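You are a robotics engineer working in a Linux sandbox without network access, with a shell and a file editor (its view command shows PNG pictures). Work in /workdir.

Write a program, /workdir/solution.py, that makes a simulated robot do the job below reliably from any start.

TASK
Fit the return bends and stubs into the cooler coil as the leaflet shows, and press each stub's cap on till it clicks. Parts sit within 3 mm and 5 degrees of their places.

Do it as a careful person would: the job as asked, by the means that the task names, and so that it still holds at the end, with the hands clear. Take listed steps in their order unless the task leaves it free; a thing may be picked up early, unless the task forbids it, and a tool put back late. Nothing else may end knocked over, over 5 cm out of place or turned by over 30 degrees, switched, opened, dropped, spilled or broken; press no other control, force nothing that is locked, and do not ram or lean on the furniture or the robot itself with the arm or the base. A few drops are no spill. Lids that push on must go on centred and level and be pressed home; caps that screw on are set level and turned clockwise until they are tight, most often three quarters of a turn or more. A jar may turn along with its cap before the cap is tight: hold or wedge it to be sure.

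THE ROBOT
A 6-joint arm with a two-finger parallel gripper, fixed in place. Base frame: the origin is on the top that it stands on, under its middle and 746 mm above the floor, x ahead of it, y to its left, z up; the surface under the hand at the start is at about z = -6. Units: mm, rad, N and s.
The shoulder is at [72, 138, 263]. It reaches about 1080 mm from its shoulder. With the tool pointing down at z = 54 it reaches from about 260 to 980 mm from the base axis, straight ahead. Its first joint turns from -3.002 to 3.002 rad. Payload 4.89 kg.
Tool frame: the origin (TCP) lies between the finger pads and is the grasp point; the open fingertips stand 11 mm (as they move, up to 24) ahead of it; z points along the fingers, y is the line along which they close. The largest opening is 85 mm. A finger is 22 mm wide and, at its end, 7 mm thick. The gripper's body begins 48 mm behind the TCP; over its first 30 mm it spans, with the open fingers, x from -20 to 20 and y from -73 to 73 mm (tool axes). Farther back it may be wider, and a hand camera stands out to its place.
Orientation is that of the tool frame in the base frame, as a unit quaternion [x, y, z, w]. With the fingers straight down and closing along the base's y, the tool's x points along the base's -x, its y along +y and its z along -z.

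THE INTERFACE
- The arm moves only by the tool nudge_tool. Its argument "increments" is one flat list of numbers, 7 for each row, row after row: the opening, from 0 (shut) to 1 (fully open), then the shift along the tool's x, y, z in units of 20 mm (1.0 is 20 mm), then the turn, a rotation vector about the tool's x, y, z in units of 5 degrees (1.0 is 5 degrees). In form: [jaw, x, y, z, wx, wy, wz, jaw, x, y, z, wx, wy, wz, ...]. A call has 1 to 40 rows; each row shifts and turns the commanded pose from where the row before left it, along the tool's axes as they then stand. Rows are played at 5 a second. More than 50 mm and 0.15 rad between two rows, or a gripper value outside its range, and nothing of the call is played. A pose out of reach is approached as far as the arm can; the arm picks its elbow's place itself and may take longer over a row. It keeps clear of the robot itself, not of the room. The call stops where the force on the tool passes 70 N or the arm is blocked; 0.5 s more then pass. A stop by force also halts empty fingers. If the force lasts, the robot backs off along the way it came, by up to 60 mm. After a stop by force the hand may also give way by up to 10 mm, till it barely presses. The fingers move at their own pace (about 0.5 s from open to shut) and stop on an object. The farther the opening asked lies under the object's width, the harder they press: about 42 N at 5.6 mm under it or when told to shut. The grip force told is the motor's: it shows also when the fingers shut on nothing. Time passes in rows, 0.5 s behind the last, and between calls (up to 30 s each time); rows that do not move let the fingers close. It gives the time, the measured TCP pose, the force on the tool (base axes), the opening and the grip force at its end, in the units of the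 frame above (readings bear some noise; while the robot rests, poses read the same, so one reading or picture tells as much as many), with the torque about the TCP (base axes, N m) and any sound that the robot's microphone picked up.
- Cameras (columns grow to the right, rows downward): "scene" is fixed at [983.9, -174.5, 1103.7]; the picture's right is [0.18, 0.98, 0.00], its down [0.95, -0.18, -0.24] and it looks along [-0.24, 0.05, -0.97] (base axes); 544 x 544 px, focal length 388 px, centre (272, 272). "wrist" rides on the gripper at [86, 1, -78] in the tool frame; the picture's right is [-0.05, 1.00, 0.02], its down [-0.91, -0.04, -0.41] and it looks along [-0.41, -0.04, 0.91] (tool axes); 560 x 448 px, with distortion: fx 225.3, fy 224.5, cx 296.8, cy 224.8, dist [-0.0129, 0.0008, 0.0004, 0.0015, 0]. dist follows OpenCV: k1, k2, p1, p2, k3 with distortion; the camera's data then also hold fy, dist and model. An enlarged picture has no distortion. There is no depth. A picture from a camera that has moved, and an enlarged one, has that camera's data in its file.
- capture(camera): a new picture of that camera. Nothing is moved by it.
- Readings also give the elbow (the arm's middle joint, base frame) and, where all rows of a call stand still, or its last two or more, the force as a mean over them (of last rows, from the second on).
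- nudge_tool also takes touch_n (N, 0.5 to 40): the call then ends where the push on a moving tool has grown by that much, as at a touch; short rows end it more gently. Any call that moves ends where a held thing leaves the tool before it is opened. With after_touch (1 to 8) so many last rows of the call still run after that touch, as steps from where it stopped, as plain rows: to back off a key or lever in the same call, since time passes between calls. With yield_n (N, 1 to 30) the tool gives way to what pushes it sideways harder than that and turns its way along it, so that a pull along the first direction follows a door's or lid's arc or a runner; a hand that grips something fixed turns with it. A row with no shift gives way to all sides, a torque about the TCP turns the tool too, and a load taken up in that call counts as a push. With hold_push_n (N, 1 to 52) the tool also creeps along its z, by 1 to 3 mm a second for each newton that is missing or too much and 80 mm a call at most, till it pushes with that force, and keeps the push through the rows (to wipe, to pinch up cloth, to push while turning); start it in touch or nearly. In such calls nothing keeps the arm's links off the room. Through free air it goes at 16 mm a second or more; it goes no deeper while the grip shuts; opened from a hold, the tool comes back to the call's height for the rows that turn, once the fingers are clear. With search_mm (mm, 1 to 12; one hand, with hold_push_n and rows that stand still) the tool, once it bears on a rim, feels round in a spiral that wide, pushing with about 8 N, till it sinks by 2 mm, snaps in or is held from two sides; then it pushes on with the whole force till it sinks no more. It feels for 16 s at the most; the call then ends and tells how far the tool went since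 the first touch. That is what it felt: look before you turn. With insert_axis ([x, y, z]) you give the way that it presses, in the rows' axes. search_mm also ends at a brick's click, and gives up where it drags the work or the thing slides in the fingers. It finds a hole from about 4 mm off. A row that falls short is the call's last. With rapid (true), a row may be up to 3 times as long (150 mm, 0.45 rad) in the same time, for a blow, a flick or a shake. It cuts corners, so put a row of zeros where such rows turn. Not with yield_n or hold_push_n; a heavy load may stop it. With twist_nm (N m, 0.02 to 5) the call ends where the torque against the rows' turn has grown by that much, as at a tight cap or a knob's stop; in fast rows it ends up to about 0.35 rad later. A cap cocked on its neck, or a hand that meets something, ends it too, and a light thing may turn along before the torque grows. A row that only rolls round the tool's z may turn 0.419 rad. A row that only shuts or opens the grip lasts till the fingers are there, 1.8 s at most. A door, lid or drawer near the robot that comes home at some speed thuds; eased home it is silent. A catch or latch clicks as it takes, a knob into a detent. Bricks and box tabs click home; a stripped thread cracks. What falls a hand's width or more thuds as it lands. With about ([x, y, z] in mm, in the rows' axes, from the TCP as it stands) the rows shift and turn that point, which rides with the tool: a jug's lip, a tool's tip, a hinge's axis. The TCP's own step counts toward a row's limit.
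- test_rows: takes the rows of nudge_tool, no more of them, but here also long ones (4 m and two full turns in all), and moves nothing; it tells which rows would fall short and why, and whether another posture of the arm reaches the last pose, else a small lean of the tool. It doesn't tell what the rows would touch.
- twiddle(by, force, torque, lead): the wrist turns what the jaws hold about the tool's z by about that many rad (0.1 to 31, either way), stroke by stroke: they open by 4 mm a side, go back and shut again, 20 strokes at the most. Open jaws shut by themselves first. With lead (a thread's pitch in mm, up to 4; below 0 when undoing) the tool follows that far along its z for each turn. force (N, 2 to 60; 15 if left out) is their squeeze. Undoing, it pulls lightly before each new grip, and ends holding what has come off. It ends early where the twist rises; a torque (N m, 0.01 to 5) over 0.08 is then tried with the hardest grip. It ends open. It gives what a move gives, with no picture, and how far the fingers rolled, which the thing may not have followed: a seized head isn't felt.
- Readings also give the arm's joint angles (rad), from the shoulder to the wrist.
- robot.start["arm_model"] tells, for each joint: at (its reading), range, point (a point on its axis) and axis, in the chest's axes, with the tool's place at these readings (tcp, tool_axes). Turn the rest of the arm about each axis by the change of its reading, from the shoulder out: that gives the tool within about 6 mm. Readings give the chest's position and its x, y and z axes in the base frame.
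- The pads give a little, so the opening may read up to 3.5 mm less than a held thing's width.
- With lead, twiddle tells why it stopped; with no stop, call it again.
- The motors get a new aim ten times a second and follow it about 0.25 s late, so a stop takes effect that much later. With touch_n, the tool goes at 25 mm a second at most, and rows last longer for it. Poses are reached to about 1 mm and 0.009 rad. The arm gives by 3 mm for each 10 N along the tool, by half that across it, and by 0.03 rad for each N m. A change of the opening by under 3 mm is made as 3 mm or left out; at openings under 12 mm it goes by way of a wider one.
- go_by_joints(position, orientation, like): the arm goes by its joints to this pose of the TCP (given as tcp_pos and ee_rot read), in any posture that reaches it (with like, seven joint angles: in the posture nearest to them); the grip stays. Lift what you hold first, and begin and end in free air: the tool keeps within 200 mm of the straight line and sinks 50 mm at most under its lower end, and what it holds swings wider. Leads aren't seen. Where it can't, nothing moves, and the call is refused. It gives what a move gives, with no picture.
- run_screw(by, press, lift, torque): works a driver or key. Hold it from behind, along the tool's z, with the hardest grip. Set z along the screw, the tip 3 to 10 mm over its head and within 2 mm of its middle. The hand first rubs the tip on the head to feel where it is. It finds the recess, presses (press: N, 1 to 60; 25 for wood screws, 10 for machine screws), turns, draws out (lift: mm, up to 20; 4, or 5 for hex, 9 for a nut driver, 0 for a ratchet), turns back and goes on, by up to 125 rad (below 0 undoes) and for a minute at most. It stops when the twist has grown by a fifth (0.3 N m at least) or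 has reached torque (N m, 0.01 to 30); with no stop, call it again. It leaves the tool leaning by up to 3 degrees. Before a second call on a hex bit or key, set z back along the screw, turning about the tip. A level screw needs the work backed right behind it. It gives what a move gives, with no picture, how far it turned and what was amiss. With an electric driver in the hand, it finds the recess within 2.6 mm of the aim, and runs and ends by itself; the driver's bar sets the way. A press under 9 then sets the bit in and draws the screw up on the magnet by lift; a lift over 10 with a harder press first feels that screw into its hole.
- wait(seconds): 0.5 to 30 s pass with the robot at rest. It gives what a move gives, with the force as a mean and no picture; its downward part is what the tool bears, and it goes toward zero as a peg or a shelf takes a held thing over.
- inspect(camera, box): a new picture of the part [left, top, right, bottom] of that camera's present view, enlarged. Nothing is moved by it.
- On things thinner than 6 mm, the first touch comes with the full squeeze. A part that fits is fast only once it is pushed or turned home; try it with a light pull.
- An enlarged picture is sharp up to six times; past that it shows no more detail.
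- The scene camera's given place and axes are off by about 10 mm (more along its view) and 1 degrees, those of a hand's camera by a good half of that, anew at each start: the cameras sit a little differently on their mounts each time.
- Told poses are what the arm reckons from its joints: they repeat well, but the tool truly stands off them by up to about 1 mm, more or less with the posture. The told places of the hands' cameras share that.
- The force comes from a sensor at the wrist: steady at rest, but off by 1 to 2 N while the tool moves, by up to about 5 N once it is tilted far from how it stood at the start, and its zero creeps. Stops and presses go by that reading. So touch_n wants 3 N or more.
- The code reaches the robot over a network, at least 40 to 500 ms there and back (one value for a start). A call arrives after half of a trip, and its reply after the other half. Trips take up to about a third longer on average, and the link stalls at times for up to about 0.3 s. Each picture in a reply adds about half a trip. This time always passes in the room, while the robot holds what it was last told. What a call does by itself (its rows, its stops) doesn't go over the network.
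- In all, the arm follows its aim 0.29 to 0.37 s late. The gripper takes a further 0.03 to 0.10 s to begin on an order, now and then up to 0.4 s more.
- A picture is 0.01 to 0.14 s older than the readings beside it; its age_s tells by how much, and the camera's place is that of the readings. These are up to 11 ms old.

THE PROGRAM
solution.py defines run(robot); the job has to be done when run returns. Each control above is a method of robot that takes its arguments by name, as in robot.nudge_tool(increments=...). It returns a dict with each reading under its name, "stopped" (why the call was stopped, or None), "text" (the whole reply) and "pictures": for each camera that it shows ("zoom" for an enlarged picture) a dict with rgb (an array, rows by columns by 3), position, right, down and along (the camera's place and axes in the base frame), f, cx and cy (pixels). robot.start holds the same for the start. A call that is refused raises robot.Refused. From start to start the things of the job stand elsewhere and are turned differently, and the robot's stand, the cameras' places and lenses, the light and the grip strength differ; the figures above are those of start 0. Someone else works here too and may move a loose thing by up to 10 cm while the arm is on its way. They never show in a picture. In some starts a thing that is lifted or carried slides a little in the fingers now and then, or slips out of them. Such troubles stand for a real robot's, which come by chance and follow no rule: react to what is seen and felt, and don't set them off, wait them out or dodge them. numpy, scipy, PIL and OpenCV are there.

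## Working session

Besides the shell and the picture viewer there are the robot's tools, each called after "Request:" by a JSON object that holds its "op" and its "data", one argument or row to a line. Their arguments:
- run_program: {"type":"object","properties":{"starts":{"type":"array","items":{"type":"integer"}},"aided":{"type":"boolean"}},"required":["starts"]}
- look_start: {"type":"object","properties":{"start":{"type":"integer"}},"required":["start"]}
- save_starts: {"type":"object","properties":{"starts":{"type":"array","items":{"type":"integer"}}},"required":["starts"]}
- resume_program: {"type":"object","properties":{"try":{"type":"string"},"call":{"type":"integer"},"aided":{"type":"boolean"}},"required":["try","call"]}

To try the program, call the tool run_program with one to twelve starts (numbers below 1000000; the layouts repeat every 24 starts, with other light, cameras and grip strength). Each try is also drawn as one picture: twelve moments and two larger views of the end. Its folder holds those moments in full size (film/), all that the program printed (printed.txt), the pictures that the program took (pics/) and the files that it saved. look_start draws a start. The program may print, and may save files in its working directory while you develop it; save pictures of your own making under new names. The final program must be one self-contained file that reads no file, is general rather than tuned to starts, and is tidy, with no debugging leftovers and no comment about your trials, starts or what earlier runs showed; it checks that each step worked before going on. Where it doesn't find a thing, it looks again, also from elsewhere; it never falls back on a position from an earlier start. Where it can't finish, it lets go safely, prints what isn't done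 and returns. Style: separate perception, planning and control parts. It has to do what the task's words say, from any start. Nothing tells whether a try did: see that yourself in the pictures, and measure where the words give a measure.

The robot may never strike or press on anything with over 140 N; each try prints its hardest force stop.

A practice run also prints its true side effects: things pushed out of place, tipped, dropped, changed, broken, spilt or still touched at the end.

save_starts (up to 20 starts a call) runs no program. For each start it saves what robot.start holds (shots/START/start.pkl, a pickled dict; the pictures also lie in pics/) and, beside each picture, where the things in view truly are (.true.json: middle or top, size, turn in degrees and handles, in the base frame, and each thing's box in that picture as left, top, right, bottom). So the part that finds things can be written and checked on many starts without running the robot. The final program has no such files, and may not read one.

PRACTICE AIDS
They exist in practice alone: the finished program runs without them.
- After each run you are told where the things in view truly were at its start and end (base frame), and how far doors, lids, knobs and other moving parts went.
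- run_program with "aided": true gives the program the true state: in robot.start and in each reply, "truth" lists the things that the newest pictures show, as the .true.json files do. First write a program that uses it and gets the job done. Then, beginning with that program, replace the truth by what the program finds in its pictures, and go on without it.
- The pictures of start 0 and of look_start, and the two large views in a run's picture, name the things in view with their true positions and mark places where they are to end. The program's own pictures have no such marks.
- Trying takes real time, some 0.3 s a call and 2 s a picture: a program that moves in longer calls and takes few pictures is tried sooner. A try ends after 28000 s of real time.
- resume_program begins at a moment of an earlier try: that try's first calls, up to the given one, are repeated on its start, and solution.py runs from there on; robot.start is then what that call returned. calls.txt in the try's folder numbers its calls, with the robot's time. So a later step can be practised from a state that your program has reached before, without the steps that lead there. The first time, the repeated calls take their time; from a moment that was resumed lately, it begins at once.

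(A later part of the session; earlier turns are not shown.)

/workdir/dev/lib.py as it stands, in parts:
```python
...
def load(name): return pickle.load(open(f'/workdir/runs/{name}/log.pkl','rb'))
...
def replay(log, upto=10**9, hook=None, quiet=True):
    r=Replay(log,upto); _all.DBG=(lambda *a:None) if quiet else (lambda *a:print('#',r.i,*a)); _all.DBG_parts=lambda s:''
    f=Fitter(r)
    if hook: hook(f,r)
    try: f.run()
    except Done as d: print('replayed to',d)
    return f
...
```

```bash
cd /workdir && sed -n 303,325p dev/src/70_job.py && cat dev/src/30_parts.py
```

```text
    def confirm(self, part, fit):
        """The part's pose by fit(view, clutter) in one more picture from where the hand is, if that shows it."""
        view = self.arm.look(part.middle, 30 + part.shape.height / 2)
        clutter = self.scene.clutter_round(part)
        count = outline_match([view], part, clutter)[1, 0]
        if count < 12:
            DBG("confirm: unseen")
            return part
        seen = fit(view, clutter)
        if seen.offset_from(part) > 2 or seen.match < 0.7: DBG("confirm", seen.match, count, (inverse(self.arm.pose) @ seen.pose - inverse(self.arm.pose) @ part.pose)[:3, 3])
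        if seen.match < 0.5 * count / (count + 6):
            raise Trouble(f"the {part.shape.name} is not where it was")
        return seen

    def confirm_loose(self, part):
        """Also notes how far off the part looks from here, so that this is not taken for a slide later."""
        seen = self.confirm(part, lambda view, clutter: fit_part([view], part, clutter, (1.0, 0.3, 1.0), 0.01, self.arm.pose))
        self.sight_error = inverse(part.pose) @ seen.pose

    def pick(self, part, tool):
        """Takes a part; tells whether the grip is as planned, and not just a pinch from where the fingers met something."""
        arm, scene = self.arm, self.scene
        scene.failed_picks.append(tool)
# ---------------------------------------------------------------- the parts

class Clutter:
    """What spoils the sight of a part: boxes that hide it, and balls and boards that may look like it."""

    def __init__(self, boxes=(), balls=(), boards=()):
        self.boxes, self.balls, self.boards = list(boxes), joined(balls), list(boards)

    def with_balls(self, balls):
        return Clutter(self.boxes, [self.balls, *balls], self.boards)

    def shows(self, view, points):
        seen = view.contains(view.project(points), 3)
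        for box in (*self.boxes, *view.hand):
            seen &= box.entry(view.eye, points, 0.5) > 1
        return seen

    def confuses(self, eye, points):
        confused = in_line_with(eye, points, self.balls)
        for board in self.boards:
            confused |= np.isfinite(board.entry(eye, points, 2.0))
        return confused


def ramp(value, zero, one):
    return np.clip((value - zero) / (one - zero), 0, 1)


def in_line_with(eye, points, balls):
    """Whether the line of sight through each point meets one of the balls."""
    to_balls = balls[:, :3] - eye
    along = unit(points - eye) @ to_balls.T
    return ((along > 0) & (np.sum(to_balls ** 2, 1) - along ** 2 < balls[:, 3] ** 2)).any(-1)


def outline(part, eye):
    """Points on a part's outline as seen from an eye, with their outward normals.

    A straight tube that is seen almost end-on mirrors the bench, so such points are left out.
    """
    shape = part.shape
    local_eye = to_local(part.pose, eye[None])[0]
    to_eye = local_eye - shape.line
    to_eye -= shape.tangents * np.sum(to_eye * shape.tangents, 1, keepdims=True)
    grazed = norm(to_eye) > np.maximum(1.5 * shape.radius, 0.2 * norm(local_eye - shape.line))
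    lean = shape.radius / norm(to_eye[grazed])[:, None]
    side = np.cross(shape.tangents, unit(to_eye))[grazed] * np.sqrt(1 - lean ** 2)
    normals = [unit(to_eye[grazed]) * lean + sign * side for sign in (1, -1)]
    points = [shape.line[grazed] + shape.radii[grazed, None] * n for n in normals]
    spokes = circle(1.0, 32)
    for end, outward in ((0, -shape.tangents[0]), (-1, shape.tangents[-1])):
        rim = shape.line[end] + shape.radii[end] * spokes
        sight = local_eye - rim
        on_outline = np.sum(spokes * sight, 1) * (sight @ outward) < 0
        on_outline &= grazed[end] | shape.is_cap | (sight @ outward > 0)
        n = unit(np.cross(np.cross(outward, spokes), sight))
        points.append(rim[on_outline])
        normals.append((n * np.sign(np.sum(n * (spokes + outward), 1, keepdims=True)))[on_outline])
    for side in (1, -1):
        arc = shape.line[~grazed & shape.curved & (side * shape.line[:, 0] > 0)]
        if len(arc):
            n = circle(1.0, 24) @ tool_axes(unit(arc.mean(0) - local_eye), 0.0).T
            rim = arc[(((arc - local_eye) @ n.T + shape.radius) / norm(arc - local_eye)[:, None]).argmax(0)] + shape.radius * n
            on_outline = ~in_line_with(local_eye, rim + 0.2 * n, shape.balls)
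            points.append(rim[on_outline])
            normals.append(n[on_outline])
    points, normals = np.vstack(points), np.vstack(normals)
    free = ~in_line_with(local_eye, points + 1.5 * normals, shape.balls[2:-2] if shape.span else shape.balls[:0])
    if shape.is_cap:
        sights = points + 0.2 * normals - local_eye
        free = norm((local_eye + sights * (shape.height - local_eye[2]) / sights[:, 2:])[:, :2]) > shape.radius
    return to_base(part.pose, points[free]), normals[free] @ part.pose[:3, :3].T


def find_edges(view, part, clutter, reach):
    """Outline points in clear sight, their normals, and how far out the edge lies (nan where none does)."""
    points, normals = outline(part, view.eye)
    beside = points + 1.5 * normals
    clear = clutter.shows(view, beside) & ~clutter.confuses(view.eye, beside)
    points, normals = points[clear], normals[clear]
    if not clear.any():
        return points, normals, np.zeros(0)
    pixel = max(float(np.median(view.pixel_size(points))), 0.2)
    step = pixel / 2
    flank = int(max(2 * pixel, 1.2) / step)
    count = int(max(reach, 1.5 * pixel) / step) + 1
    offsets = np.arange(-count - flank, count + flank + 1) * step
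    pixels = view.project(points[:, None] + normals[:, None] * offsets[:, None])
    tint = sample_pixels(view.tint(part.shape.colour), pixels)
    inside, outside = tint[:, :-2 * flank], tint[:, 2 * flank:]
    colours = np.stack([sample_pixels(view.rgb[..., k], pixels, np.nan) for k in range(3)], -1)
    slope = np.nan_to_num(norm(ndimage.gaussian_filter1d(colours, 1.3, axis=1, order=1)))[:, flank:-flank]
    backdrop = tint[:, len(offsets) // 2:].min(1, keepdims=True)
    outermost = (inside - outside) / np.maximum(inside - backdrop, 0.03)
    mirrors_rack = (abs(part.pose[2, 2]) > 0.95) & (points[:, 2:] < part.foot + 0.4 * part.shape.height)
    strength = slope * ramp(inside - outside, 0.02, 0.08) * ramp(outermost, 0.3, 0.8)
    strength *= ramp(inside + 0.3 * mirrors_rack, -0.2, -0.1)
    strength *= ramp(inside, 0.08, 0.16) if part.shape.is_cap else ramp(outside, 0.42, 0.3)
    best = strength[:, 1:-1].argmax(1) + 1
    a, b, c = (strength[np.arange(len(best)), best + k] for k in (-1, 0, 1))
    found = (b > 0.4) & (b >= np.maximum(a, c))
    return points, normals, np.where(found, (best - count + (a - c) / np.minimum(2 * (a + c - 2 * b), -1e-6)) * step, np.nan)


def outline_match(views, part, clutter):
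    """For each view, how many outline points lie on an edge, and how many are in clear sight."""
    counts = []
    for view in views:
        offsets = find_edges(view, part, clutter, 2.0)[2]
        counts.append((np.sum(np.abs(offsets) < 1.0 + 0.4 * view.pixel_size(part.middle)), len(offsets)))
    return np.reshape(counts, (-1, 2)).T


def fit_part(views, part, clutter, shift=8.0, tilt=0.3, frame=None):
    """Moves a part's outline onto the edges, allowing that blur makes it look thicker or thinner.

    shift and tilt tell how far off its pose may be, along and about the axes of a frame.
    """
    views = [view for view in views if view.contains(view.project(part.middle), -40)]
    frame = make_pose(part.pose[:3, :3], part.middle) if frame is None else frame
    in_frame = inverse(frame) @ part.pose
    prior = np.diag(1 / np.concatenate([shift * np.ones(3), tilt * np.ones(3), [0.3]]) ** 2)
    change = np.zeros(7)
    for reach in np.minimum([6, 4, 2.5, 1.5, 1.5], 3 * np.max(shift)) if views else ():
        points, normals, offsets = map(np.concatenate, zip(*(find_edges(v, part, clutter, reach) for v in views)))
        found = np.isfinite(offsets)
        levers = np.cross(points - at(frame, change[:3]), normals)
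        slopes = np.column_stack([normals @ frame[:3, :3], levers @ frame[:3, :3], np.ones(len(points))])[found]
        step = np.zeros(7)
        for spread in (reach, reach / 2, reach / 4, reach / 4):
            weighted = slopes.T / (1 + ((offsets[found] - slopes @ step) / spread) ** 2)
            step = np.linalg.solve(weighted @ slopes + prior, weighted @ offsets[found] - prior @ change)
        change[:6] += step[:6]
        part = Part(part.shape, frame @ make_pose(from_rotvec(change[3:6]), change[:3]) @ in_frame)
    hits, seen = outline_match(views, part, clutter)
    return Part(part.shape, part.pose, hits.sum() / (seen.sum() + 6))


def end_vote(view, cap):
    """1 if the cap's end that faces the camera looks right (the top flat, the mouth hollow), -1 if not, 0 if neither does."""
    facing = unit(view.eye - cap.middle) @ cap.pose[:3, 2]
    spokes = circle(cap.shape.radius, 24)[:, None] * np.linspace(0.45, 0.9, 12)[:, None]
    light = view.sample(view.log_channel(1), to_base(cap.pose, spokes + (facing > 0) * cap.shape.height * UP))
    return np.sign(facing * (0.25 - np.median(np.ptp(light, axis=1)))) * (abs(facing) > 0.25)


def fit_cap(views, cap, clutter):
    """A cap's pose, whichever way up it lies."""
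    fits = []
    for axes in tool_axes(cone(np.radians([0, 45, 90, 135, 180]), 8), 0.0):
        level = abs(axes[2, 2]) > 0.99
        guess = Part(cap.shape, make_pose(axes, cap.middle - axes @ cap.shape.middle))
        part = fit_part(views, guess, clutter, tilt=0.05 if level else 0.25)
        fits.append((part.match + 0.06 * level + 0.05 * sum(end_vote(view, part) for view in views), part))
    return max(fits, key=lambda fit: fit[0])[1]


def fit_held_part(view, parts, clutter, tool):
    """The pose of a part between the pads, from some guesses. It counts as slid only where that shows clearly."""
    tilt = 0.02 if parts[0].shape.is_cap else 0.08
    level = unit(np.cross(tool[:3, 1], UP))
    frame = make_pose(np.column_stack([level, tool[:3, 1], np.cross(level, tool[:3, 1])]), tool[:3, 3])
    best = max((fit_part([view], part, clutter, (0.1, 2, 0.1), (tilt, 0.002, tilt), frame) for part in parts),
               key=lambda part: part.match)
    sunk = max((fit_part([view], part, clutter, (0.3, 2, 4), (tilt, 0.01, tilt), frame) for part in parts),
               key=lambda part: part.match)
    if sunk.match > best.match - 0.03 and sunk.middle[2] < best.middle[2] - 1.5:
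        best = sunk
    slid = fit_part([view], best, clutter, (3, 0.3, 3), (0.01, tilt / 2, 0.01), frame)
    return slid if slid.match > best.match + 0.15 else best


def disc(radius):
    return cv2.getStructuringElement(cv2.MORPH_ELLIPSE, (2 * max(round(float(radius)), 1) + 1,) * 2)


class Stencil:
    """The patches of one colour in a view, for trying many poses quickly."""

    COARSE = 4

    def __init__(self, view, colour, clutter, level):
        self.view = view
        rows, columns = np.indices(view.rgb.shape[:2])
        pixels = np.stack([columns, rows], -1)
        ahead = view.eye + view.rays(pixels[::self.COARSE, ::self.COARSE] + (self.COARSE - 1) / 2)
        self.free_run = np.min([box.entry(view.eye, ahead, 1.0) for box in (*clutter.boxes, *view.hand)], 0)
        pixel = np.clip(view.pixel_size(view.on_level(view.size / 2, level)), 0.3, 2.5)
        tint = view.tint(colour)
        standing_out = cv2.morphologyEx(tint, cv2.MORPH_TOPHAT, disc(17 / pixel)) > 0.13
        mask = standing_out & (tint > (-0.1 if colour == "copper" else 0.15))
        if colour == "copper":
            mask |= tint > View.TINTED
        mask = cv2.morphologyEx(mask.astype(np.uint8), cv2.MORPH_CLOSE, disc(2.5 / pixel))
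        self.depth = cv2.distanceTransform(mask, cv2.DIST_L2, 5) - cv2.distanceTransform(1 - mask, cv2.DIST_L2, 5)
        confused = ndimage.binary_dilation(clutter.confuses(view.eye, ahead))
        self.doubtful = confused[rows // self.COARSE, columns // self.COARSE] & (mask > 0)
        ridge = (self.depth > ndimage.maximum_filter(self.depth, 3) - 0.7) & (np.abs(self.depth * pixel - 12) < 9)
        self.ridge = pixels[ridge & ~self.doubtful]

    def fill(self, points, radius):
        """How well balls at the points lie within the patches (1 at best), and whether the view tells."""
        pixels = self.view.project(points)
        columns, rows = np.moveaxis(np.clip(pixels + 0.5, 0, self.view.size - 1).astype(int), -1, 0)
        tells = self.view.contains(pixels) & ~self.doubtful[rows, columns]
        tells &= norm(points - self.view.eye) < self.free_run[rows // self.COARSE, columns // self.COARSE]
        return np.clip(self.depth[rows, columns] * self.view.pixel_size(points) / radius, -1, 1) * tells, tells


def mean_fill(stencils, points, radius):
    fill, tells = np.sum([s.fill(points, radius) for s in stencils], 0).mean(-1)
    return fill / np.maximum(tells + 0.2, 1.5)


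def rest_poses(shape):
    """The ways in which a part may stand, lean or lie on a level top at z = 0."""
    rolls = (0, 45, 90) if shape.span else (0, 90)
    for roll in np.radians(rolls):
        axes = turn(0, roll)
        turns = (36 if roll else 18) if shape.span else (18 if roll else 1)
        yield make_pose(turn(2, np.arange(turns) * np.pi / 18) @ axes, -(shape.skin @ axes[2]).min() * UP)


def thinned(points, cell):
    return points[np.unique(np.round(points / cell), axis=0, return_index=True)[1]]


def guess_parts(stencils, shape, level, within):
    """Rough poses at which a kind of part would fill the coloured patches of all views."""
    probes = shape.balls[np.linspace(0, len(shape.balls) - 1, min(11, len(shape.balls))).astype(int), :3]
    guesses = []
    for rests in rest_poses(shape):
        anchors = at(rests, shape.line[len(shape.line) // 2])
        spots = np.vstack([s.view.on_level(s.ridge, level + anchors[0, 2]) for s in stencils])
        spots = thinned(spots[within(spots)], 4.0)
        spots = spots[mean_fill(stencils, spots[:, None], shape.radius) > 0.25]
        poses = shifted(rests, spots[:, None] - anchors).reshape(-1, 4, 4)
        fills = mean_fill(stencils, to_base(poses, probes), shape.radius)
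        middles = at(poses, shape.middle)
        while len(fills) and fills.max() > 0.3:
            best = fills.argmax()
            guesses.append(Part(shape, poses[best], fills[best]))
            fills[norm(middles - middles[best]) < 16] = 0
    return guesses


def explained(views, part, others, clutter):
    """The share of a part's looks that other parts account for."""
    balls = joined(other.balls() for other in others)
    points = part.balls()[:, :3]
    seen = np.concatenate([in_line_with(v.eye, points, balls)[clutter.shows(v, points)] for v in views])
    return seen.mean() if len(seen) else 1.0


def has_its_colour(views, part, clutter):
    points = part.balls()[:, :3]
    tints = [view.sample(view.tint(part.shape.colour), points)[clutter.shows(view, points)] for view in views]
    return np.percentile(np.concatenate([[0], *tints]), 80) > 0.24


def weight(part):
    """How much speaks for a part against others in the same place."""
    return (part.match + 0.04 * (part.tilt < 0.3)) * len(part.shape.line) ** 0.2


def find_parts(views, shapes, clutter, level, within):
    """The parts that rest at about a level, where within() holds, and that two views or more confirm."""
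    stencils = {colour: [Stencil(v, colour, clutter, level) for v in views] for colour in {s.colour for s in shapes}}
    guesses = [part for shape in shapes for part in guess_parts(stencils[shape.colour], shape, level + 2, within)]
    guesses = [guess for guess in guesses if has_its_colour(views, guess, clutter)]
    fitted = []
    for guess in sorted(guesses, key=lambda g: -g.match * len(g.shape.line) ** 0.3)[:300]:
        if explained(views, guess, [part for part in fitted if part.match > 0.9 and part.shape.span], clutter) > 0.7:
            continue
        part = fit_part(views, guess, clutter, tilt=0.01 if guess.shape.is_cap else 0.1)
        hits, seen = outline_match(views, part, clutter)
        highest_foot = 10 if part.tilt < 0.3 and not part.shape.span else 24
        if part.match > 0.5 and -5 < part.foot - level < highest_foot and np.sum(hits > 0.4 * seen + 4) >= 2:
            fitted.append(part)
    parts = []
    for part in sorted(fitted, key=weight, reverse=True):
        if explained(views, part, parts, clutter) < 0.55 and has_its_colour(views, part, clutter):
            parts.append(part)
    return parts


# ---------------------------------------------------------------- the bench as a whole

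class Ground:
    """A map of the bench: which cells are bare, and which lie under a blue rack."""

    RACK_HEIGHT = 18.0

    def __init__(self, coil):
        self.cells = to_base(coil.pose, level_grid(np.arange(-700, 701, 9), np.arange(-280, 1100, 9), 0).reshape(-1, 3))
        self.bare = np.zeros(len(self.cells), bool)
        self.rack = self.bare.copy()

    def update(self, views, clutter, level):
        self.cells[:, 2] = level
        seen, bare, blue = np.zeros((3, len(self.cells)), bool)
        for view in views:
            shown = clutter.shows(view, self.cells) & (view.pixel_size(self.cells) < 2.5)
            shown &= angle_between(view.eye - self.cells, UP) < 1.0
            seams = disc(np.clip(4.5 / view.pixel_size(view.on_level(view.size / 2, level)), 3, 8))
            light = cv2.medianBlur(cv2.morphologyEx(view.log_channel(1), cv2.MORPH_CLOSE, seams), 5)
            contrast = view.sample(cv2.morphologyEx(light, cv2.MORPH_GRADIENT, disc(3)), self.cells)
            cool, warm = (view.sample(view.tint(colour), self.cells) for colour in ("blue", "copper"))
            lit = view.sample(light, self.cells) > np.median(light) - 0.65
            seen |= shown
            bare |= shown & lit & (contrast < 0.25) & (-0.12 < cool) & (cool < 0.18) & (warm < 0.1)
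            blue |= shown & (cool > 0.2)
        self.bare[seen] = bare[seen]
        self.rack = (self.rack | blue) & ~bare


class Scene:
    """What the robot knows of the things on the bench. The first easel holds the coil's leaflet."""

    def __init__(self, kinematics, coil):
        self.kinematics, self.coil = kinematics, coil
        self.kit = Kit(coil.scale)
        self.ground = Ground(coil)
        self.easels, self.parts = [], []
        self.seated = {}
        self.failed_picks = []
        self.foot_sides = {}

    def on_bench(self, x, y):
        return at(self.coil.pose, (x, y, self.coil.bench - self.coil.pose[2, 3]))

    def _solids(self, without):
        boxes = ROBOT_STAND + self.coil.boxes() + [b for e in self.easels if e not in without for b in e.boxes()]
        return boxes, [self.coil.balls()] + [p.balls() for p in (*self.parts, *self.seated.values()) if p not in without]

    def clutter(self, *without):
        boxes, balls = self._solids(without)
        return Clutter(boxes, [*balls, self.coil.rim_balls()], [easel.board() for easel in self.easels])

    def clutter_round(self, part):
        """What spoils the sight of one part; a blue one does not show against a rack behind it."""
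        cells = self.ground.cells
        behind = self.ground.rack & (norm(cells - part.middle) > 60) & (part.shape.colour == "blue")
        return self.clutter(part).with_balls([make_balls(cells[behind], 9.0)])

    def room(self, *without, rack_height=Ground.RACK_HEIGHT):
        """The racks count as solid up to some height."""
        boxes, balls = self._solids(without)
        ribs = self.ground.cells[self.ground.rack]
        for part in self.parts:
            ribs = ribs[cKDTree(part.balls()[:, :2]).query(ribs[:, :2])[0] > (30 if part.shape.colour == "blue" else 12)]
        return Room(self.kinematics, self.coil.bench, boxes, [*balls, make_balls(ribs + (rack_height - 8) * UP, 8.0)])

    def count_as_loose(self, part):
        self.seated = {seat: other for seat, other in self.seated.items() if other is not part}
        self.parts = [other for other in self.parts if other.shape is not part.shape or other.offset_from(part) > 6] + [part]

    def note_foot(self, part):
        """A stub's ends look alike, but a cap clicks only on its top: notes to which side of a part its foot lies."""
        self.foot_sides[part.shape] = at(part.pose, -150 * UP)

    def oriented(self, part):
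        side = self.foot_sides.get(part.shape, part.middle - UP)
        return part.flipped() if part.shape.is_stub and (side - part.middle) @ part.pose[:3, 2] > 0 else part

    def under(self, part):
        """The fitted stub that a cap sits on, in a list."""
        return [other for other in self.seated.values() if part.shape.is_cap and other.shape.is_stub and other.overlaps(part)]

    def coil_gap(self, part):
        return self.coil.boxes()[0].distance(part.balls()[:, :3]).min()

    def on_coil(self, part):
        return part.middle[2] > self.coil.plate

    def failures(self, part):
        """The grasps that have failed where a part lies."""
        return [pick for pick in self.failed_picks if norm(part.balls()[:, :3] - pick[:3, 3]).min() < 32]

    def update_ground(self, views):
        self.ground.update(views, self.clutter(), self.coil.bench)

    def shown_share(self, views, part):
        """How much of a part's outline the views confirm; all of it if they don't tell."""
        hits, seen = outline_match(views, part, self.clutter_round(part)).sum(1)
        return hits / seen if seen > 30 else 1.0

    def missed_parts(self, views):
        """The loose parts that these views ought to show, but don't."""
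        return [part for part in self.parts if self.shown_share(views, part) < 0.3]

    def update_parts(self, views, middle, radius):
        """Brings the loose parts round a point up to date: on the bench, on top of the coil, and on its bare stubs."""
        regions = [(Box(self.coil.pose, (-620, -260, -200), (620, 470, 200)), self.coil.bench, self.kit.shapes),
                   (Box(self.coil.pose, (-140, -115, -200), (140, 115, 200)), self.coil.plate, self.kit.shapes)]
        capped = [stub for part in self.seated.values() for stub in self.under(part)]
        regions += [(Box(stub.pose, (-12, -12, 0), (12, 12, 200)), stub.top[2] - 9, [self.kit.red_cap, self.kit.blue_cap])
                    for stub in self.seated.values() if stub.shape.is_stub and stub not in capped]
        clutter = self.clutter(*self.parts)
        found = []
        for region, level, shapes in regions:
            found += find_parts(views, shapes, clutter.with_balls(p.balls() for p in found), level,
                                lambda p: (region.distance(p) < 0) & (norm((p - middle)[:, :2]) < radius))
        for cap in filter(self.under, found):
            cap.pose = make_pose(np.eye(3), cap.middle - cap.shape.middle)
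        kept = [Part(p.shape, p.pose, min(p.match, self.shown_share(views, p) + 0.15)) for p in self.parts]
        self.parts = []
        for part in sorted(found + kept, key=weight, reverse=True):
            if part.match > 0.45 and not any(map(part.overlaps, self.parts)):
                self.parts.append(part)
        self.update_ground(views)
```

```bash
cd /workdir && cat dev/t26.py dev/lib.py dev/t9.py; cat pr.sh; free -m; nproc
```

```text
from lib import *
import _all as M
def ratio(views,part,cl):
    pts=part.balls()[:,:3]
    own,cop=(np.concatenate([v.sample(v.tint(c),pts)[cl.shows(v,pts)] for v in views]+[[0]]) for c in ('red','copper'))
    return round(float(np.median(own)/np.median(cop)),2)
for run in sys.argv[1:]:
    log=V=views=None; log,V,sc=setup(run); k=int(re.findall(r'#(\d+) survey',open(f'/workdir/runs/{run}/dbg.txt').read())[0]); views=[V[i] for i in V if i<=k][-16:]; log=V=None
    T={tuple(t['centre']):t['name'] for v in views for t in v.truth}; cl=sc.clutter()
    h0=M.has_its_colour
    def h(views,part,cl):
        pts=part.balls()[:,:3]
        return np.percentile(np.concatenate([v.sample(v.tint(part.shape.colour),pts)[cl.shows(v,pts)] for v in views]+[[0]]),80)>0.24
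    M.has_its_colour=h; n=[0]; f0=M.fit_part; e0=M.explained; g=[]
    g0=M.guess_parts
    def gp(*a): o=g0(*a); g.append(len(o)); return o
    M.guess_parts=gp
    sc.update_parts(views,sc.on_bench(0,0),np.inf); M.guess_parts=g0
    true=lambda p:any(norm(np.subtract(c,p.middle))<12 and p.shape.name.split()[1] in nm for c,nm in T.items())
    print(run,g,len(sc.parts),'copper',np.ptp([ratio(views,p,cl) for p in sc.parts if p.shape.colour=='copper']).round(2),max(ratio(views,p,cl) for p in sc.parts if p.shape.colour=='copper'),'red',[(ratio(views,p,cl),round(float(p.match),2),true(p)) for p in sc.parts if p.shape.colour=='red'],'ghosts',[(p.shape.name,round(float(p.match),2)) for p in sc.parts if not true(p)],flush=True)
import glob, pickle, sys, os
_src = ''.join(open(f).read() for f in sorted(glob.glob('/workdir/dev/src/*.py')))
if open('/workdir/dev/_all.py').read()!=_src: open('/workdir/dev/_all.py','w').write(_src)
sys.path.insert(0,'/workdir/dev')
from _all import *
np.set_printoptions(precision=2, suppress=True, linewidth=170)
def load(name): return pickle.load(open(f'/workdir/runs/{name}/log.pkl','rb'))
def save(name, rgb): cv2.imwrite(f'/workdir/v/{name}.png', np.clip(rgb,0,255).astype(np.uint8)[...,::-1] if rgb.ndim==3 else np.clip(rgb,0,255).astype(np.uint8))
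def mont(name, ims, cols, w):
    out=[]
    for im in ims:
        im=np.clip(np.asarray(im),0,255).astype(np.uint8)
        if im.ndim==2: im=np.dstack([im]*3)
        out.append(cv2.resize(im,(w,int(im.shape[0]*w/im.shape[1])),interpolation=cv2.INTER_AREA if w<im.shape[1] else cv2.INTER_CUBIC))
    H=max(i.shape[0] for i in out)
    out=[np.vstack([i,np.zeros((H-i.shape[0],w,3),np.uint8)]) for i in out]
    while len(out)%cols: out.append(np.zeros((H,w,3),np.uint8))
    save(name,np.vstack([np.hstack(out[i:i+cols]) for i in range(0,len(out),cols)]))
def views_of(log, mounts=None):
    mounts = mounts or {'wrist':Mount(),'scene':Mount()}
    out={}; 
    for i,(n,kw,o) in enumerate(log):
        if 'ee_rot' in o: pose=make_pose(Rotation.from_quat(o['ee_rot']).as_matrix(),o['tcp_pos']); op=o['opening']
        if n=='inspect':
            v=View(o['pictures']['zoom'],mounts[kw['camera']],gripper_boxes(op,pose)); v.tool=pose; v.cam=kw['camera']; v.truth=o.get('truth'); v.opening=op; out[i]=v
    return out
def overlay(v, parts, cl, half=60, size=300, reach=3, mask=True):
    p=parts[0]; c=v.project(p.middle); h=half/v.pixel_size(p.middle); k=size/(2*h)
    A=np.array([[k,0,size/2-k*c[0]],[0,k,size/2-k*c[1]]])
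    im=cv2.warpAffine(np.clip(v.rgb,0,255).astype(np.uint8),A,(size,size),flags=cv2.INTER_CUBIC)
    t=cv2.warpAffine(v.tint(p.shape.colour),A,(size,size)); m=np.dstack([np.clip(t*400,0,255),(t>View.TINTED)*120,np.clip(t*400,0,255)])
    for p in parts:
        P,N,O=find_edges(v,p,cl,reach)
        for a,n,o in zip(P,N,O):
            q=A@[*v.project(a),1]; cv2.circle(im,(int(q[0]*8),int(q[1]*8)),8,(0,255,0) if np.isfinite(o) else (255,0,255),-1,cv2.LINE_AA,3)
            if np.isfinite(o):
                r=A@[*v.project(a+o*n),1]; cv2.line(im,(int(q[0]*8),int(q[1]*8)),(int(r[0]*8),int(r[1]*8)),(255,255,0),1,cv2.LINE_AA,3)
    return [im,m] if mask else [im]
def truth_near(o, pos, r=60):
    return [(t['name'],[int(x) for x in t['centre']],t.get('yaw'),t.get('tilt')) for t in (o.get('truth') or []) if norm(np.array(t['centre'])-pos)<r]
import _all
class Done(Exception): pass
class Replay:
    class Refused(Exception): pass
    def __init__(s, log, upto=10**9): s.log=log; s.start=log[0][2]; s.i=0; s.upto=upto
    def __getattr__(s, name):
        def call(**kw):
            s.i+=1
            if s.i>s.upto or s.i>=len(s.log) or s.log[s.i][0]!=name: raise Done(s.i)
            return s.log[s.i][2]
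        return call
def replay(log, upto=10**9, hook=None, quiet=True):
    r=Replay(log,upto); _all.DBG=(lambda *a:None) if quiet else (lambda *a:print('#',r.i,*a)); _all.DBG_parts=lambda s:''
    f=Fitter(r)
    if hook: hook(f,r)
    try: f.run()
    except Done as d: print('replayed to',d)
    return f
import re,ast
def setup(run):
    """views and a scene (coil and easels) from a run's log"""
    log=load(run); txt=open(f'/workdir/runs/{run}/dbg.txt').read()
    m=re.findall(r'#(\d+) calibrated (\[.*?\]) (\[.*?\])',txt)[-1]; k=int(m[0]); coil=Coil(*ast.literal_eval(m[1]))
    mounts={'wrist':Mount(),'scene':Mount()}; V=views_of(log,mounts); cal=[V[i] for i in V if i<=k][-7:]
    coil,err,_=fit_coil_and_mount(cal,find_coil(cal[0],coil.values[2])[1]); mounts['wrist'].set(err); mounts['wrist'].cast=colour_cast(cal[0],coil)
    sc=Scene(Kinematics(log[0][2]),coil)
    for e in re.findall(r'easel (0\.\d+) (\[.*?\])',txt):
        if float(e[0])>0.42 and len(sc.easels)<2: x,y,a=ast.literal_eval(e[1]); sc.easels.append(Leaflet(x,y,coil.bench,a,425))
    return log,V,sc
import sys; sys.path.insert(0,'/workdir/dev')
from lib import *
log=load(sys.argv[1]); a,b=int(sys.argv[2]),int(sys.argv[3])
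for i in range(a,b+1):
    n,kw,o=log[i]
    if n!='inspect':
        R=Rotation.from_quat(o['ee_rot']).as_matrix()
        print(i,len(kw['increments'])//7,{k:v for k,v in kw.items() if k not in('increments','insert_axis')},o['tcp_pos'],R[:,1],'F',o['contact_force'],'T',o['wrist_torque'],o['opening'],(o['stopped'] or '')[:60])
#!/bin/bash
for d in $(ls -dv /workdir/runs/$1*); do echo "== $(basename $d)"; grep -v '^ *$' $d/dbg.txt | grep -Ev ' (0\.[0-9]|1\.[0-3])/[0-9]+ None| feel | way _| felt .*, -?[01]\.[0-9]*\]|heard: snap|easel 0\.[5-9]|easel (gripped|lifted|set)|calibrated.* 0\.[0-3][0-9]*$|(survey|rescan).*\[3, 6, 1, 1, 1, 1\]$|confirm 0\.[6-9]|^cpu|on its way \(stopped in row [0-9]*: the held' | sed 's/; the commanded pose is now the measured one//' | cut -c1-150 | head -${2:-30}; done
               total        used        free      shared  buff/cache   available
Mem:            3984         368        2254          13        1600        3616
Swap:              0           0           0
2
```

```bash
cd /workdir && sed -n 1,105p dev/src/20_view.py; grep -n "def plan_viewpoint" -A45 dev/src/40_arm.py
```

```text
# ======================================================================================
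# Perception
# ======================================================================================


class Mount:
    """How a camera truly sits against its told place (a shift and a turn in its own axes), and its colour cast."""

    LEVER = 200.0

    def __init__(self, error=(0, 0, 0, 0, 0, 0)):
        self.set(error)
        self.cast = np.zeros(3, np.float32)

    def set(self, error):
        self.error = np.array(error, float)
        self.pose = make_pose(from_rotvec(self.error[3:] / self.LEVER), self.error[:3])


class View:
    """An undistorted picture with its camera; hand holds the gripper's boxes at that moment."""

    COLOURS = {"copper": (0.8, -0.6, -0.2), "red": (1.0, -1.5, 0.5), "blue": (-0.7, -0.3, 1.0)}
    TINTED = 0.26

    def __init__(self, picture, mount, hand=()):
        self.rgb = np.asarray(picture["rgb"], np.float32)
        axes = np.column_stack([picture["right"], picture["down"], picture["along"]])
        self.told = make_pose(Rotation.from_matrix(axes).as_matrix(), picture["position"])
        self.mount, self.hand = mount, hand
        self.f = float(picture["f"])
        self.centre = np.array([picture["cx"], picture["cy"]]) - 0.5
        self.size = np.array(self.rgb.shape[1::-1])
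        self.tints = {}

    @property
    def pose(self):
        return self.told @ self.mount.pose

    @property
    def eye(self):
        return self.pose[:3, 3]

    def with_mount(self, mount):
        other = copy.copy(self)
        other.mount = mount
        return other

    def project(self, points):
        pose = self.pose
        d = (points - pose[:3, 3]) @ pose[:3, :3]
        return self.centre + self.f * d[..., :2] / np.maximum(d[..., 2:], 5.0)

    def pixel_size(self, points):
        pose = self.pose
        return (points - pose[:3, 3]) @ pose[:3, 2] / self.f

    def rays(self, pixels):
        xy = (np.asarray(pixels, float) - self.centre) / self.f
        return unit(np.concatenate([xy, np.ones(xy.shape[:-1] + (1,))], -1) @ self.pose[:3, :3].T)

    def on_level(self, pixels, z):
        rays = self.rays(pixels)
        return self.eye + rays * (z - self.eye[2]) / np.minimum(rays[..., 2:], -1e-3)

    def contains(self, pixels, margin=0):
        return np.all((pixels >= margin) & (pixels <= self.size - 1 - margin), -1)

    def sample(self, image, points, outside=0.0):
        return sample_pixels(image, self.project(points), outside)

    def log_channel(self, channel):
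        return np.log(self.rgb[..., channel] + 15)

    def log_colours(self):
        return np.log(cv2.GaussianBlur(self.rgb, (0, 0), 0.8) + 10)

    def tint(self, colour):
        """How strongly each pixel has a colour: 0 for grey, over TINTED for things of that colour."""
        key = colour, self.mount.cast.tobytes()
        if key not in self.tints:
            self.tints[key] = (self.log_colours() - self.mount.cast) @ np.array(self.COLOURS[colour], np.float32)
        return self.tints[key]


def sample_pixels(image, pixels, outside=0.0):
    return ndimage.map_coordinates(image, [pixels[..., 1], pixels[..., 0]], output=np.float32, order=1, cval=outside)


# ---------------------------------------------------------------- the coil

def find_coil(view, rim_z):
    """Looks for the 5 x 4 pattern of dark sockets; gives (quality, rough Coil) or (0, None)."""
    cell = 3.0
    xs, ys = np.arange(-200, 1150, cell), np.arange(-1050, 1050, cell)
    plane = level_grid(xs, ys, rim_z - 7)
    green = view.log_channel(1)
    flat = view.sample(green, plane, float(np.median(green)))
    dark = cv2.GaussianBlur(flat, (0, 0), 16 / cell) - cv2.GaussianBlur(flat, (0, 0), 7.5 / cell)
    peaks = (dark == ndimage.maximum_filter(dark, 7)) & (dark > 0.03)
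    if peaks.sum() < 12:
        return 0.0, None
    spots = plane[peaks][:, :2] @ [1, 1j]
    nearness = np.exp(-(ndimage.distance_transform_edt(~peaks) * cell / 7) ** 2)

365:def plan_viewpoint(room, camera, joints, opening, target, radius, eyes, costs, spin=None):
366-    """Tool poses, the best first, from which the hand camera sees a ball about a target from one of some eyes.
367-
368-    camera is the camera's place in the tool frame. The ball is kept in the part of the
369-    picture that the fingers leave free. Upright poses near the present joints are preferred,
370-    from which the arm does not hide the ball.
371-    """
372-    kinematics = room.kinematics
373-    slack = np.clip(0.5 - radius / norm(target - eyes).min(), 0, 0.25)
374-    bearings = unit([(np.tan(x - 0.13), np.tan(y), 1) for x in np.unique([-slack, slack])
375-                     for y in (-0.2 - slack, 0, 0.2 + slack)])
376-    facing = np.swapaxes(TOOL_DOWN @ tool_axes(bearings @ TOOL_DOWN, 0.0), -1, -2)
377-    yaws = np.arange(16) * np.pi / 8
378-    axes = tool_axes(unit(target - eyes)[:, None], yaws[None])[:, :, None] @ facing
379-    poses = make_pose(axes, eyes[:, None, None] - axes @ camera).reshape(-1, 4, 4)
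380-    q, fits = kinematics.solve(poses)
381-    cost = np.repeat(costs, len(yaws) * len(bearings))
382-    cost += angle_between(poses[:, :3, 2], -UP) + norm(poses[:, :3, 3] - kinematics.forward(joints)[:3, 3]) / 600
383-    cost += 0.3 * np.abs(q[:, 5] - joints[5]) if spin is None else 2.0 * np.abs(q[:, 5] - spin)
384-    cost += 8 * ramp(room.swing_gap(joints[0], q[:, 0]), 22, 6)
385-    fits &= (q[:, 2] > 0.4) & (poses[:, 2, 2] < -0.5)
386-    if room.heading is not None:
387-        fits &= np.abs(q[:, 0] - room.heading) < 0.08
388-    frames, upper_arm = kinematics.links(q[fits])[1]
389-    sights = to_local(frames, np.linspace(at(poses[fits], camera), target, 10, axis=1))
390-    order = np.flatnonzero(fits)[np.argsort(cost[fits] + 5 * ramp(upper_arm.distance(sights).min(1), radius / 3, 0))]
391-    for first in range(0, len(order), 200):
392-        batch = order[first:first + 200]
393-        batch = batch[room.arm_gap(q[batch]) > 14]
394-        if len(batch):
395-            clear = np.minimum(room.hand_gap(poses[batch], opening), room.hand_height(poses[batch], opening)) > 24
396-            yield from poses[batch[clear][:2]]
397-
398-
```

```bash
cd /workdir/dev && cat > t30.py <<'E'
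from lib import *
import _all as M, tracemalloc, time
log=load(sys.argv[1]); print(log[5][2].keys(), [ (o['pictures']['zoom']['rgb'].shape,o['pictures']['zoom']['rgb'].dtype) for n,k,o in log if n=='inspect'][:1], [list(o['pictures']) for n,k,o in log if n!='inspect'][:3])
tracemalloc.start(); peaks={}
def wrap(obj,name):
    f=getattr(obj,name)
    def g(*a,**k):
        tracemalloc.reset_peak(); c=tracemalloc.get_traced_memory()[0]
        o=f(*a,**k)
        if name=='plan_viewpoint': o=iter(list(itertools.islice(o,8)))
        p=tracemalloc.get_traced_memory()[1]; peaks[name]=max(peaks.get(name,(0,0)),(p>>20,c>>20)); return o
    setattr(obj,name,g)
for n in 'plan_viewpoint find_coil find_easel find_leaflet guess_parts Stencil plan_move plan_placing fit_coil_and_mount plan_easel_shift'.split(): wrap(M,n)
wrap(M.Ground,'update'); wrap(M.Trip,'way')
replay(log,int(sys.argv[2])); print(peaks)
E
time OMP_NUM_THREADS=1 python t30.py 023_start96 190
```

```text
dict_keys(['stopped', 'text', '1.97 times; it has an f, cx and cy of its own', 'truth', 'pictures']) [((544, 544, 3), dtype('uint8'))] [['scene', 'wrist'], [], []]
replayed to 191
{'way': (60, 60), 'find_coil': (58, 27), 'plan_viewpoint': (75, 60), 'fit_coil_and_mount': (54, 27), 'find_easel': (90, 86), 'find_leaflet': (26, 15), 'Stencil': (380, 160), 'guess_parts': (245, 166), 'update': (102, 98), 'plan_move': (36, 18), 'plan_placing': (19, 19)}
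real	1m10.384s
user	1m8.691s
sys	0m1.249s
```

```bash
cd /workdir && sed -n 1,275p dev/src/50_grasp.py
```

```text
Transfer = collections.namedtuple("Transfer", "pick cost")

JAW_PLAY = 12.0
APPROACH = 45.0
LIFT = 24.0
GRASP_DIRECTIONS = cone(np.radians([0, 8, 16, 24, 31, 38, 45, 52, 60]), 24)


def backed(tools, distance):
    return shifted(tools, -distance * tools[..., :3, 2])


def grasp_candidates(part, slant_cost):
    """Tool poses whose pads close across the part's centre line, and what speaks against each.

    slant_cost counts against pads that do not lie flat on a bend's faces.
    """
    shape, axes = part.shape, part.pose[:3, :3]
    directions = np.vstack([GRASP_DIRECTIONS, -axes[:, 2]])
    last = len(shape.line) - 1
    spots = range(last + 1) if shape.is_cap else np.linspace(0, last, 13 if shape.span else 9).round().astype(int)[1:-1]
    bites = (6.0, 9.0, 3.0, 0.0) if shape.is_cap else (15.0, 9.0, 5.0, -1.5)
    poses, costs = [], []
    for spot in spots:
        crossing = np.cross(directions, axes @ shape.tangents[spot])
        slanted = norm(crossing) > 0.1
        z, y = np.tile(directions[slanted], (2, 1)), unit(np.vstack([crossing[slanted], -crossing[slanted]]))
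        if shape.span:
            cost = slant_cost * np.arccos(np.minimum(np.abs(y @ axes[:, 1]), 1)) + 2.5 * abs(spot / last - 0.5)
        else:
            z, y = np.vstack([z, np.tile(-axes[:, 2], (24, 1))]), np.vstack([y, circle(1.0, 24) @ axes.T])
            cost = 0.5 * abs(spot / last - 0.5) if shape.is_cap else 0.5 * (1 - spot / last)
        for rank, bite in enumerate(bites):
            place = at(part.pose, shape.line[spot]) - z * (fingertip(2 * shape.radius) - bite)
            poses.append(make_pose(np.stack([np.cross(y, z), y, z], -1), place))
            costs.append(cost + 0.15 * rank + 0.5 * angle_between(z, -UP))
    return np.vstack(poses), np.concatenate(costs)


def between_pads(shape, points):
    """Whether points (in the tool frame) lie between pads that are about to take a part."""
    return np.all(np.abs(points - [0, 0, fingertip(2 * shape.radius) - 19]) < [11, shape.radius + JAW_PLAY, 19], -1)


def gripped_range(part, tools):
    """From where to where the part fills the gap between the pads."""
    skin = to_base(inverse(tools) @ part.pose, part.shape.skin)
    across = np.where(between_pads(part.shape, skin), skin[..., 1], 0)
    return across.min(-1), across.max(-1)


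def centred_grips(part, tools):
    """The tool poses centred on what lies between the pads, and whether the grip is sound."""
    shape = part.shape
    thickness = 2 * shape.radius
    in_hand = inverse(tools) @ part.pose
    low, high = gripped_range(part, tools)
    sound = (high - low < thickness + 2.5) & (between_pads(shape, to_base(in_hand, shape.line)).sum(1) >= 4)
    middles = to_base(in_hand, shape.balls[:, :3])
    for box in gripper_boxes(thickness)[2:] + hand_boxes(thickness + JAW_PLAY):
        sound &= box.distance(middles).min(1) > shape.radius + 1.5
    return shifted(tools, tools[:, :3, 1] * (low + high)[:, None] / 2), sound


def squared_up(shape, in_hand, share=1.0):
    """Poses in the tool frame after the pads have turned a bend flat against them, or a share of that way."""
    if not shape.span:
        return in_hand
    line = to_base(in_hand, shape.line)
    weights = np.exp(-(norm(line - [0, 0, 5]) / 12) ** 2)[..., None]
    pivots = (weights * line).sum(-2) / weights.sum(-2)
    normals = in_hand[..., :3, 1] * np.where(in_hand[..., 1:2, 1] < 0, -1, 1)
    angles = share * angle_between(normals, [0, 1, 0])
    turns = make_pose(from_rotvec(unit(np.cross(normals, [0, 1, 0])) * angles[..., None]), pivots * [1, 0, 1])
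    return turns @ shifted(in_hand, -pivots)


def crampedness(room, tools, opening):
    """What it costs to bring the hand to these poses and away again; infinite where it can't be done."""
    costs = np.zeros(len(tools))
    for poses in (tools, backed(tools, APPROACH / 2), backed(tools, APPROACH), shifted(tools, LIFT * UP)):
        joints, fits = room.kinematics.solve(poses)
        costs[~fits] = np.inf
        for gap_of, least, ample in ((lambda k: room.hand_height(poses[k], opening), 1.2, 2.0),
                                     (lambda k: room.arm_gap(joints[k]), 3.0, 25.0),
                                     (lambda k: room.hand_gap(poses[k], opening), 1.5, 10.0)):
            left = np.flatnonzero(np.isfinite(costs))
            if len(left):
                gaps = gap_of(left)
                costs[left] = np.maximum(costs[left], np.where(gaps < least, np.inf, np.maximum(1 - gaps / ample, 0) ** 2))
    return costs


def plan_transfer(room, part, goals, goal_costs=0.0, slant_cost=0.6, failed=(), slack=0.05):
    """The best grasp, within some slack, for bringing a part to one of some poses, unlike those that have failed; or None."""
    kinematics = room.kinematics
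    picks, costs = grasp_candidates(part, slant_cost)
    joints, fits = kinematics.solve(picks)
    costs += 0.03 * np.abs(joints[:, 5]) + np.maximum(0.45 - joints[:, 2], 0)
    for pick in failed:
        costs += ramp(norm(picks[:, :3, 3] - pick[:3, 3]), 30, 5) * ramp(np.abs(picks[:, :3, 1] @ pick[:3, 1]), 0.6, 1)
    order = np.flatnonzero(fits)[np.argsort(costs[fits])]
    opening = 2 * part.shape.radius + JAW_PLAY
    best = None
    for first in range(0, len(order), 150):
        batch = order[first:first + 150]
        bound = best.cost if best else np.inf
        if costs[batch[0]] > bound - slack:
            break
        tools, sound = centred_grips(part, picks[batch])
        taking = np.full(len(batch), np.inf)
        taking[sound] = costs[batch[sound]] + crampedness(room, tools[sound], opening)
        in_hand = inverse(tools) @ part.pose
        places = goals[:, None] @ inverse(squared_up(part.shape, in_hand, np.abs(in_hand[:, 1, 1]) > 0.8))
        totals = taking + np.reshape(goal_costs, (-1, 1)) + 0.5 * angle_between(places[..., :3, 2], -UP)
        g, k = np.nonzero((totals < bound) & (places[..., 2, 2] < -0.45))
        place_joints, reached = kinematics.solve(places[g, k])
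        totals = totals[g, k] + 0.03 * np.abs(place_joints[:, 5])
        tried = np.flatnonzero(reached)[np.argsort(totals[reached])[:300]]
        g, k = g[tried], k[tried]
        totals = totals[tried] + crampedness(room, places[g, k], opening)
        if len(totals) and totals.min() < bound:
            best = Transfer(tools[k[totals.argmin()]], totals.min())
    return best


def plan_placing(room, held, goals, goal_costs=0.0):
    """The best of some poses to bring a held part to, or None."""
    tools = goals @ inverse(held.pose)
    costs = goal_costs + 0.5 * angle_between(tools[:, :3, 2], -UP) + 0.03 * np.abs(room.kinematics.solve(tools)[0][:, 5])
    costs += crampedness(room, tools, 2 * held.shape.radius + JAW_PLAY)
    return goals[costs.argmin()] if np.isfinite(costs).any() else None


def equal_poses(shape, pose):
    """The poses in which a part looks as it does in this one."""
    count = 2 if shape.span else 24
    return pose @ make_pose(turn(2, np.arange(count) * 2 * np.pi / count), np.zeros(3))


def plan_seats(coil, kit, links, long_stub_first):
    """Every part at its place, grouped by the leaflet's steps: long bends, short bends, stubs, caps."""
    floors = coil.sockets - Coil.SEAT_DEPTH * coil.scale * UP
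    long_bends, short_bends, stubs, caps = steps = [], [], [], []
    for a, b in floors[np.array(links)]:
        pose = make_pose(turn(2, np.arctan2(*(b - a)[1::-1])), (a + b) / 2)
        if norm(b - a) > 1.2 * kit.short_bend.span:
            long_bends.append(Part(kit.long_bend, pose))
        else:
            short_bends.append(Part(kit.short_bend, pose))
    tubes = (kit.long_stub, kit.short_stub) if long_stub_first else (kit.short_stub, kit.long_stub)
    for floor, stub, cap in zip(floors[[Coil.INLET, Coil.OUTLET]], tubes, (kit.red_cap, kit.blue_cap)):
        stubs.append(Part(stub, make_pose(np.eye(3), floor)))
        caps.append(Part(cap, make_pose(np.eye(3), floor + (stub.height - Coil.SEAT_DEPTH * coil.scale) * UP)))
    return steps


def free_space(scene, part):
    """For each cell of the bench, how much room a part would have round it there."""
    ground = scene.ground
    own = cKDTree(part.balls()[:, :2]).query(ground.cells[:, :2])[0] < 16
    space = np.minimum(cKDTree(ground.cells[~ground.bare & ~own]).query(ground.cells)[0] + 10,
                       scene.room(part).distance(ground.cells + 45 * UP, bench=False))
    return space * (ground.bare & (to_local(scene.coil.pose, ground.cells)[:, 1] < 430))


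def plan_rest_poses(scene, part, roll=0.0):
    """Poses on bare bench within easy reach at which a part can be set down for a new grip, and their costs.

    roll is 0 for standing, pi / 2 for lying and pi for upside down.
    """
    cells, shape, space = scene.ground.cells, part.shape, free_space(scene, part)
    lying = np.sin(roll) > 0.5
    reach = norm((cells - scene.kinematics.shoulder)[:, :2])
    costs = np.maximum(110 - space, 0) / 80 + np.maximum(np.abs(reach - 590) - 170, 0) / 150 + norm(cells - part.middle) / 2000
    costs[space < 32 + max(shape.span, lying * shape.height) / 2] = np.inf
    free = np.flatnonzero(np.isfinite(costs))
    if len(free):
        joints = scene.kinematics.aim(cells[free] + 60 * UP, np.tile(-UP, (len(free), 1)), 0.0)[0]
        costs[free] += 2 * ramp(scene.room(part).arm_gap(joints), 40, 10)
    spots, spot_costs = [], []
    while len(spots) < 7 and np.isfinite(costs.min()):
        spots.append(cells[costs.argmin()])
        spot_costs.append(costs.min())
        costs[norm(cells - spots[-1]) < 90] = np.inf
    attitudes = turn(0, roll) @ turn(2, np.arange(0, 2 * np.pi, np.pi if shape.span else np.pi / 4) if lying else [0])
    axes = (turn(2, np.arange(16) * np.pi / 8)[:, None] @ attitudes).reshape(-1, 3, 3)
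    middle = shape.radius * UP if lying else shape.middle
    poses = make_pose(axes, np.reshape(spots, (-1, 1, 3)) + middle - axes @ shape.middle)
    return poses.reshape(-1, 4, 4), np.repeat(spot_costs, len(axes))


def can_lift(scene, part, *without):
    return bool(plan_transfer(scene.room(part, *without, rack_height=2), part, part.pose[None], slack=100))


def plan_lifting(scene, part):
    """A grasp that only gets a part out of where it lies, as little deep in a rack as can be; or None."""
    plans = [plan_transfer(scene.room(part, rack_height=Ground.RACK_HEIGHT - depth), part, part.pose[None],
                           depth / 8, 0.0, scene.failures(part)) for depth in (0, 5, 10, 16)]
    return min(filter(None, plans), key=lambda plan: plan.cost, default=None)


def plan_move(scene, part, goals):
    """A grasp (or None), and whether it brings the part to one of the goals rather than to a better place on the bench."""
    room, failed = scene.room(part), scene.failures(part)
    direct = staged = None
    if len(failed) < 2:
        direct = plan_transfer(room, part, goals, slant_cost=3.0, failed=failed) if len(goals) else None
        if not direct or direct.cost > 1.3:
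            roll = np.pi / 2 * (part.tilt > 2.2)
            staged = plan_transfer(room, part, *plan_rest_poses(scene, part, roll), failed=failed)
    DBG("plan", part.shape.name, part.middle.astype(int), *[p and "%.1f/%d" % (p.cost, np.degrees(angle_between(p.pick[:3, 2], -UP))) for p in (direct, staged)])
    if direct and not (staged and staged.cost < direct.cost - 0.3):
        return direct, True
    return staged or plan_lifting(scene, part), False


def plan_clearing(scene, part):
    """The parts, loose or fitted, that have to be taken away before a part can be grasped."""
    caps = [seat for seat in scene.seated if seat.shape.is_cap]
    movable = [other for other in (*scene.parts, *scene.seated.values()) if other is not part
               and norm(other.middle - part.middle) < 130 and not any(map(other.overlaps, caps))]
    if not movable or not can_lift(scene, part, *movable):
        return []
    for other in sorted(movable, key=lambda other: -norm(other.middle - part.middle)):
        rest = [one for one in movable if one is not other]
        if can_lift(scene, part, *rest):
            movable = rest
    return movable


def would_be_boxed_in(scene, part, seats):
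    """Whether a part beside the coil can be taken now, but no longer once some seats are filled."""
    later = copy.copy(scene)
    later.seated = {seat: seat for seat in seats if seat.shape is not part.shape}
    return scene.coil_gap(part) < 70 and not can_lift(later, part) and can_lift(scene, part)


def plan_touch(room, point, most_lean, shift=np.zeros(3)):
    """A pose that puts the shut fingertips on a point from above and leaves room for a shift, or None."""
    axes = tool_axes(cone(np.linspace(0, most_lean, 5), 8)[:, None], np.arange(16)[None] * np.pi / 8).reshape(-1, 3, 3)
    lowest = np.clip(-35 * axes[:, 2], (-9, -5, fingertip(0.0)), (9, 5, fingertip(0.0)))
    tools = make_pose(axes, point - np.einsum("nij,nj->ni", axes, lowest))
    costs = 5 * angle_between(axes[..., 2], -UP) + 0.05 * np.abs(room.kinematics.solve(tools)[0][:, 5])
    costs += np.max([crampedness(room, shifted(tools, share * shift), 0.0) for share in np.linspace(0, 1, 5)], 0)
    return tools[costs.argmin()] if np.isfinite(costs.min()) else None


def plan_drag(scene, part):
    """A touch on a part's top, and a level shift that slides it into the open; or None. A lying stub goes lengthwise."""
    balls, bench = part.balls(), scene.coil.bench
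    room = scene.room(part, rack_height=-2 if part.foot > bench + 3 else Ground.RACK_HEIGHT)
    rolls = part.shape.is_stub and abs(part.pose[2, 2]) < 0.5
    ways = np.outer([1, -1], unit(part.pose[:3, 2] * [1, 1, 0])) if rolls else circle(1.0, 16)
    shifts = np.vstack([ways * length for length in range(30, 241, 30)])
    gaps = np.min([room.distance(balls[:, :3] + share * shifts[:, None], bench=False) for share in np.linspace(0, 1, 16)], (0, 2))
    space = free_space(scene, part)[cKDTree(scene.ground.cells).query(part.middle + shifts)[1]]
    good = (space > 25) & (gaps > min(room.distance(balls[:, :3], bench=False).min(), part.shape.radius) - 4)
    top = balls[np.argmax(balls[:, 2] - 0.1 * norm(balls[:, :3] - part.middle)), :3] + part.shape.radius * UP
    for shift in shifts[good][np.argsort((norm(shifts) / 4 - np.minimum(space, 70))[good])][:8]:
        tool = plan_touch(room, top, 0.8, shift)
        if tool is not None:
            return tool, shift
    return None


Hold = collections.namedtuple("Hold", "tool grips")

EASEL_OPENING = 50.0
EASEL_RUN_UP = 25.0
EASEL_LIFT = 22.0


def plan_easel_grip(scene, easel, goal, heading, least):
```

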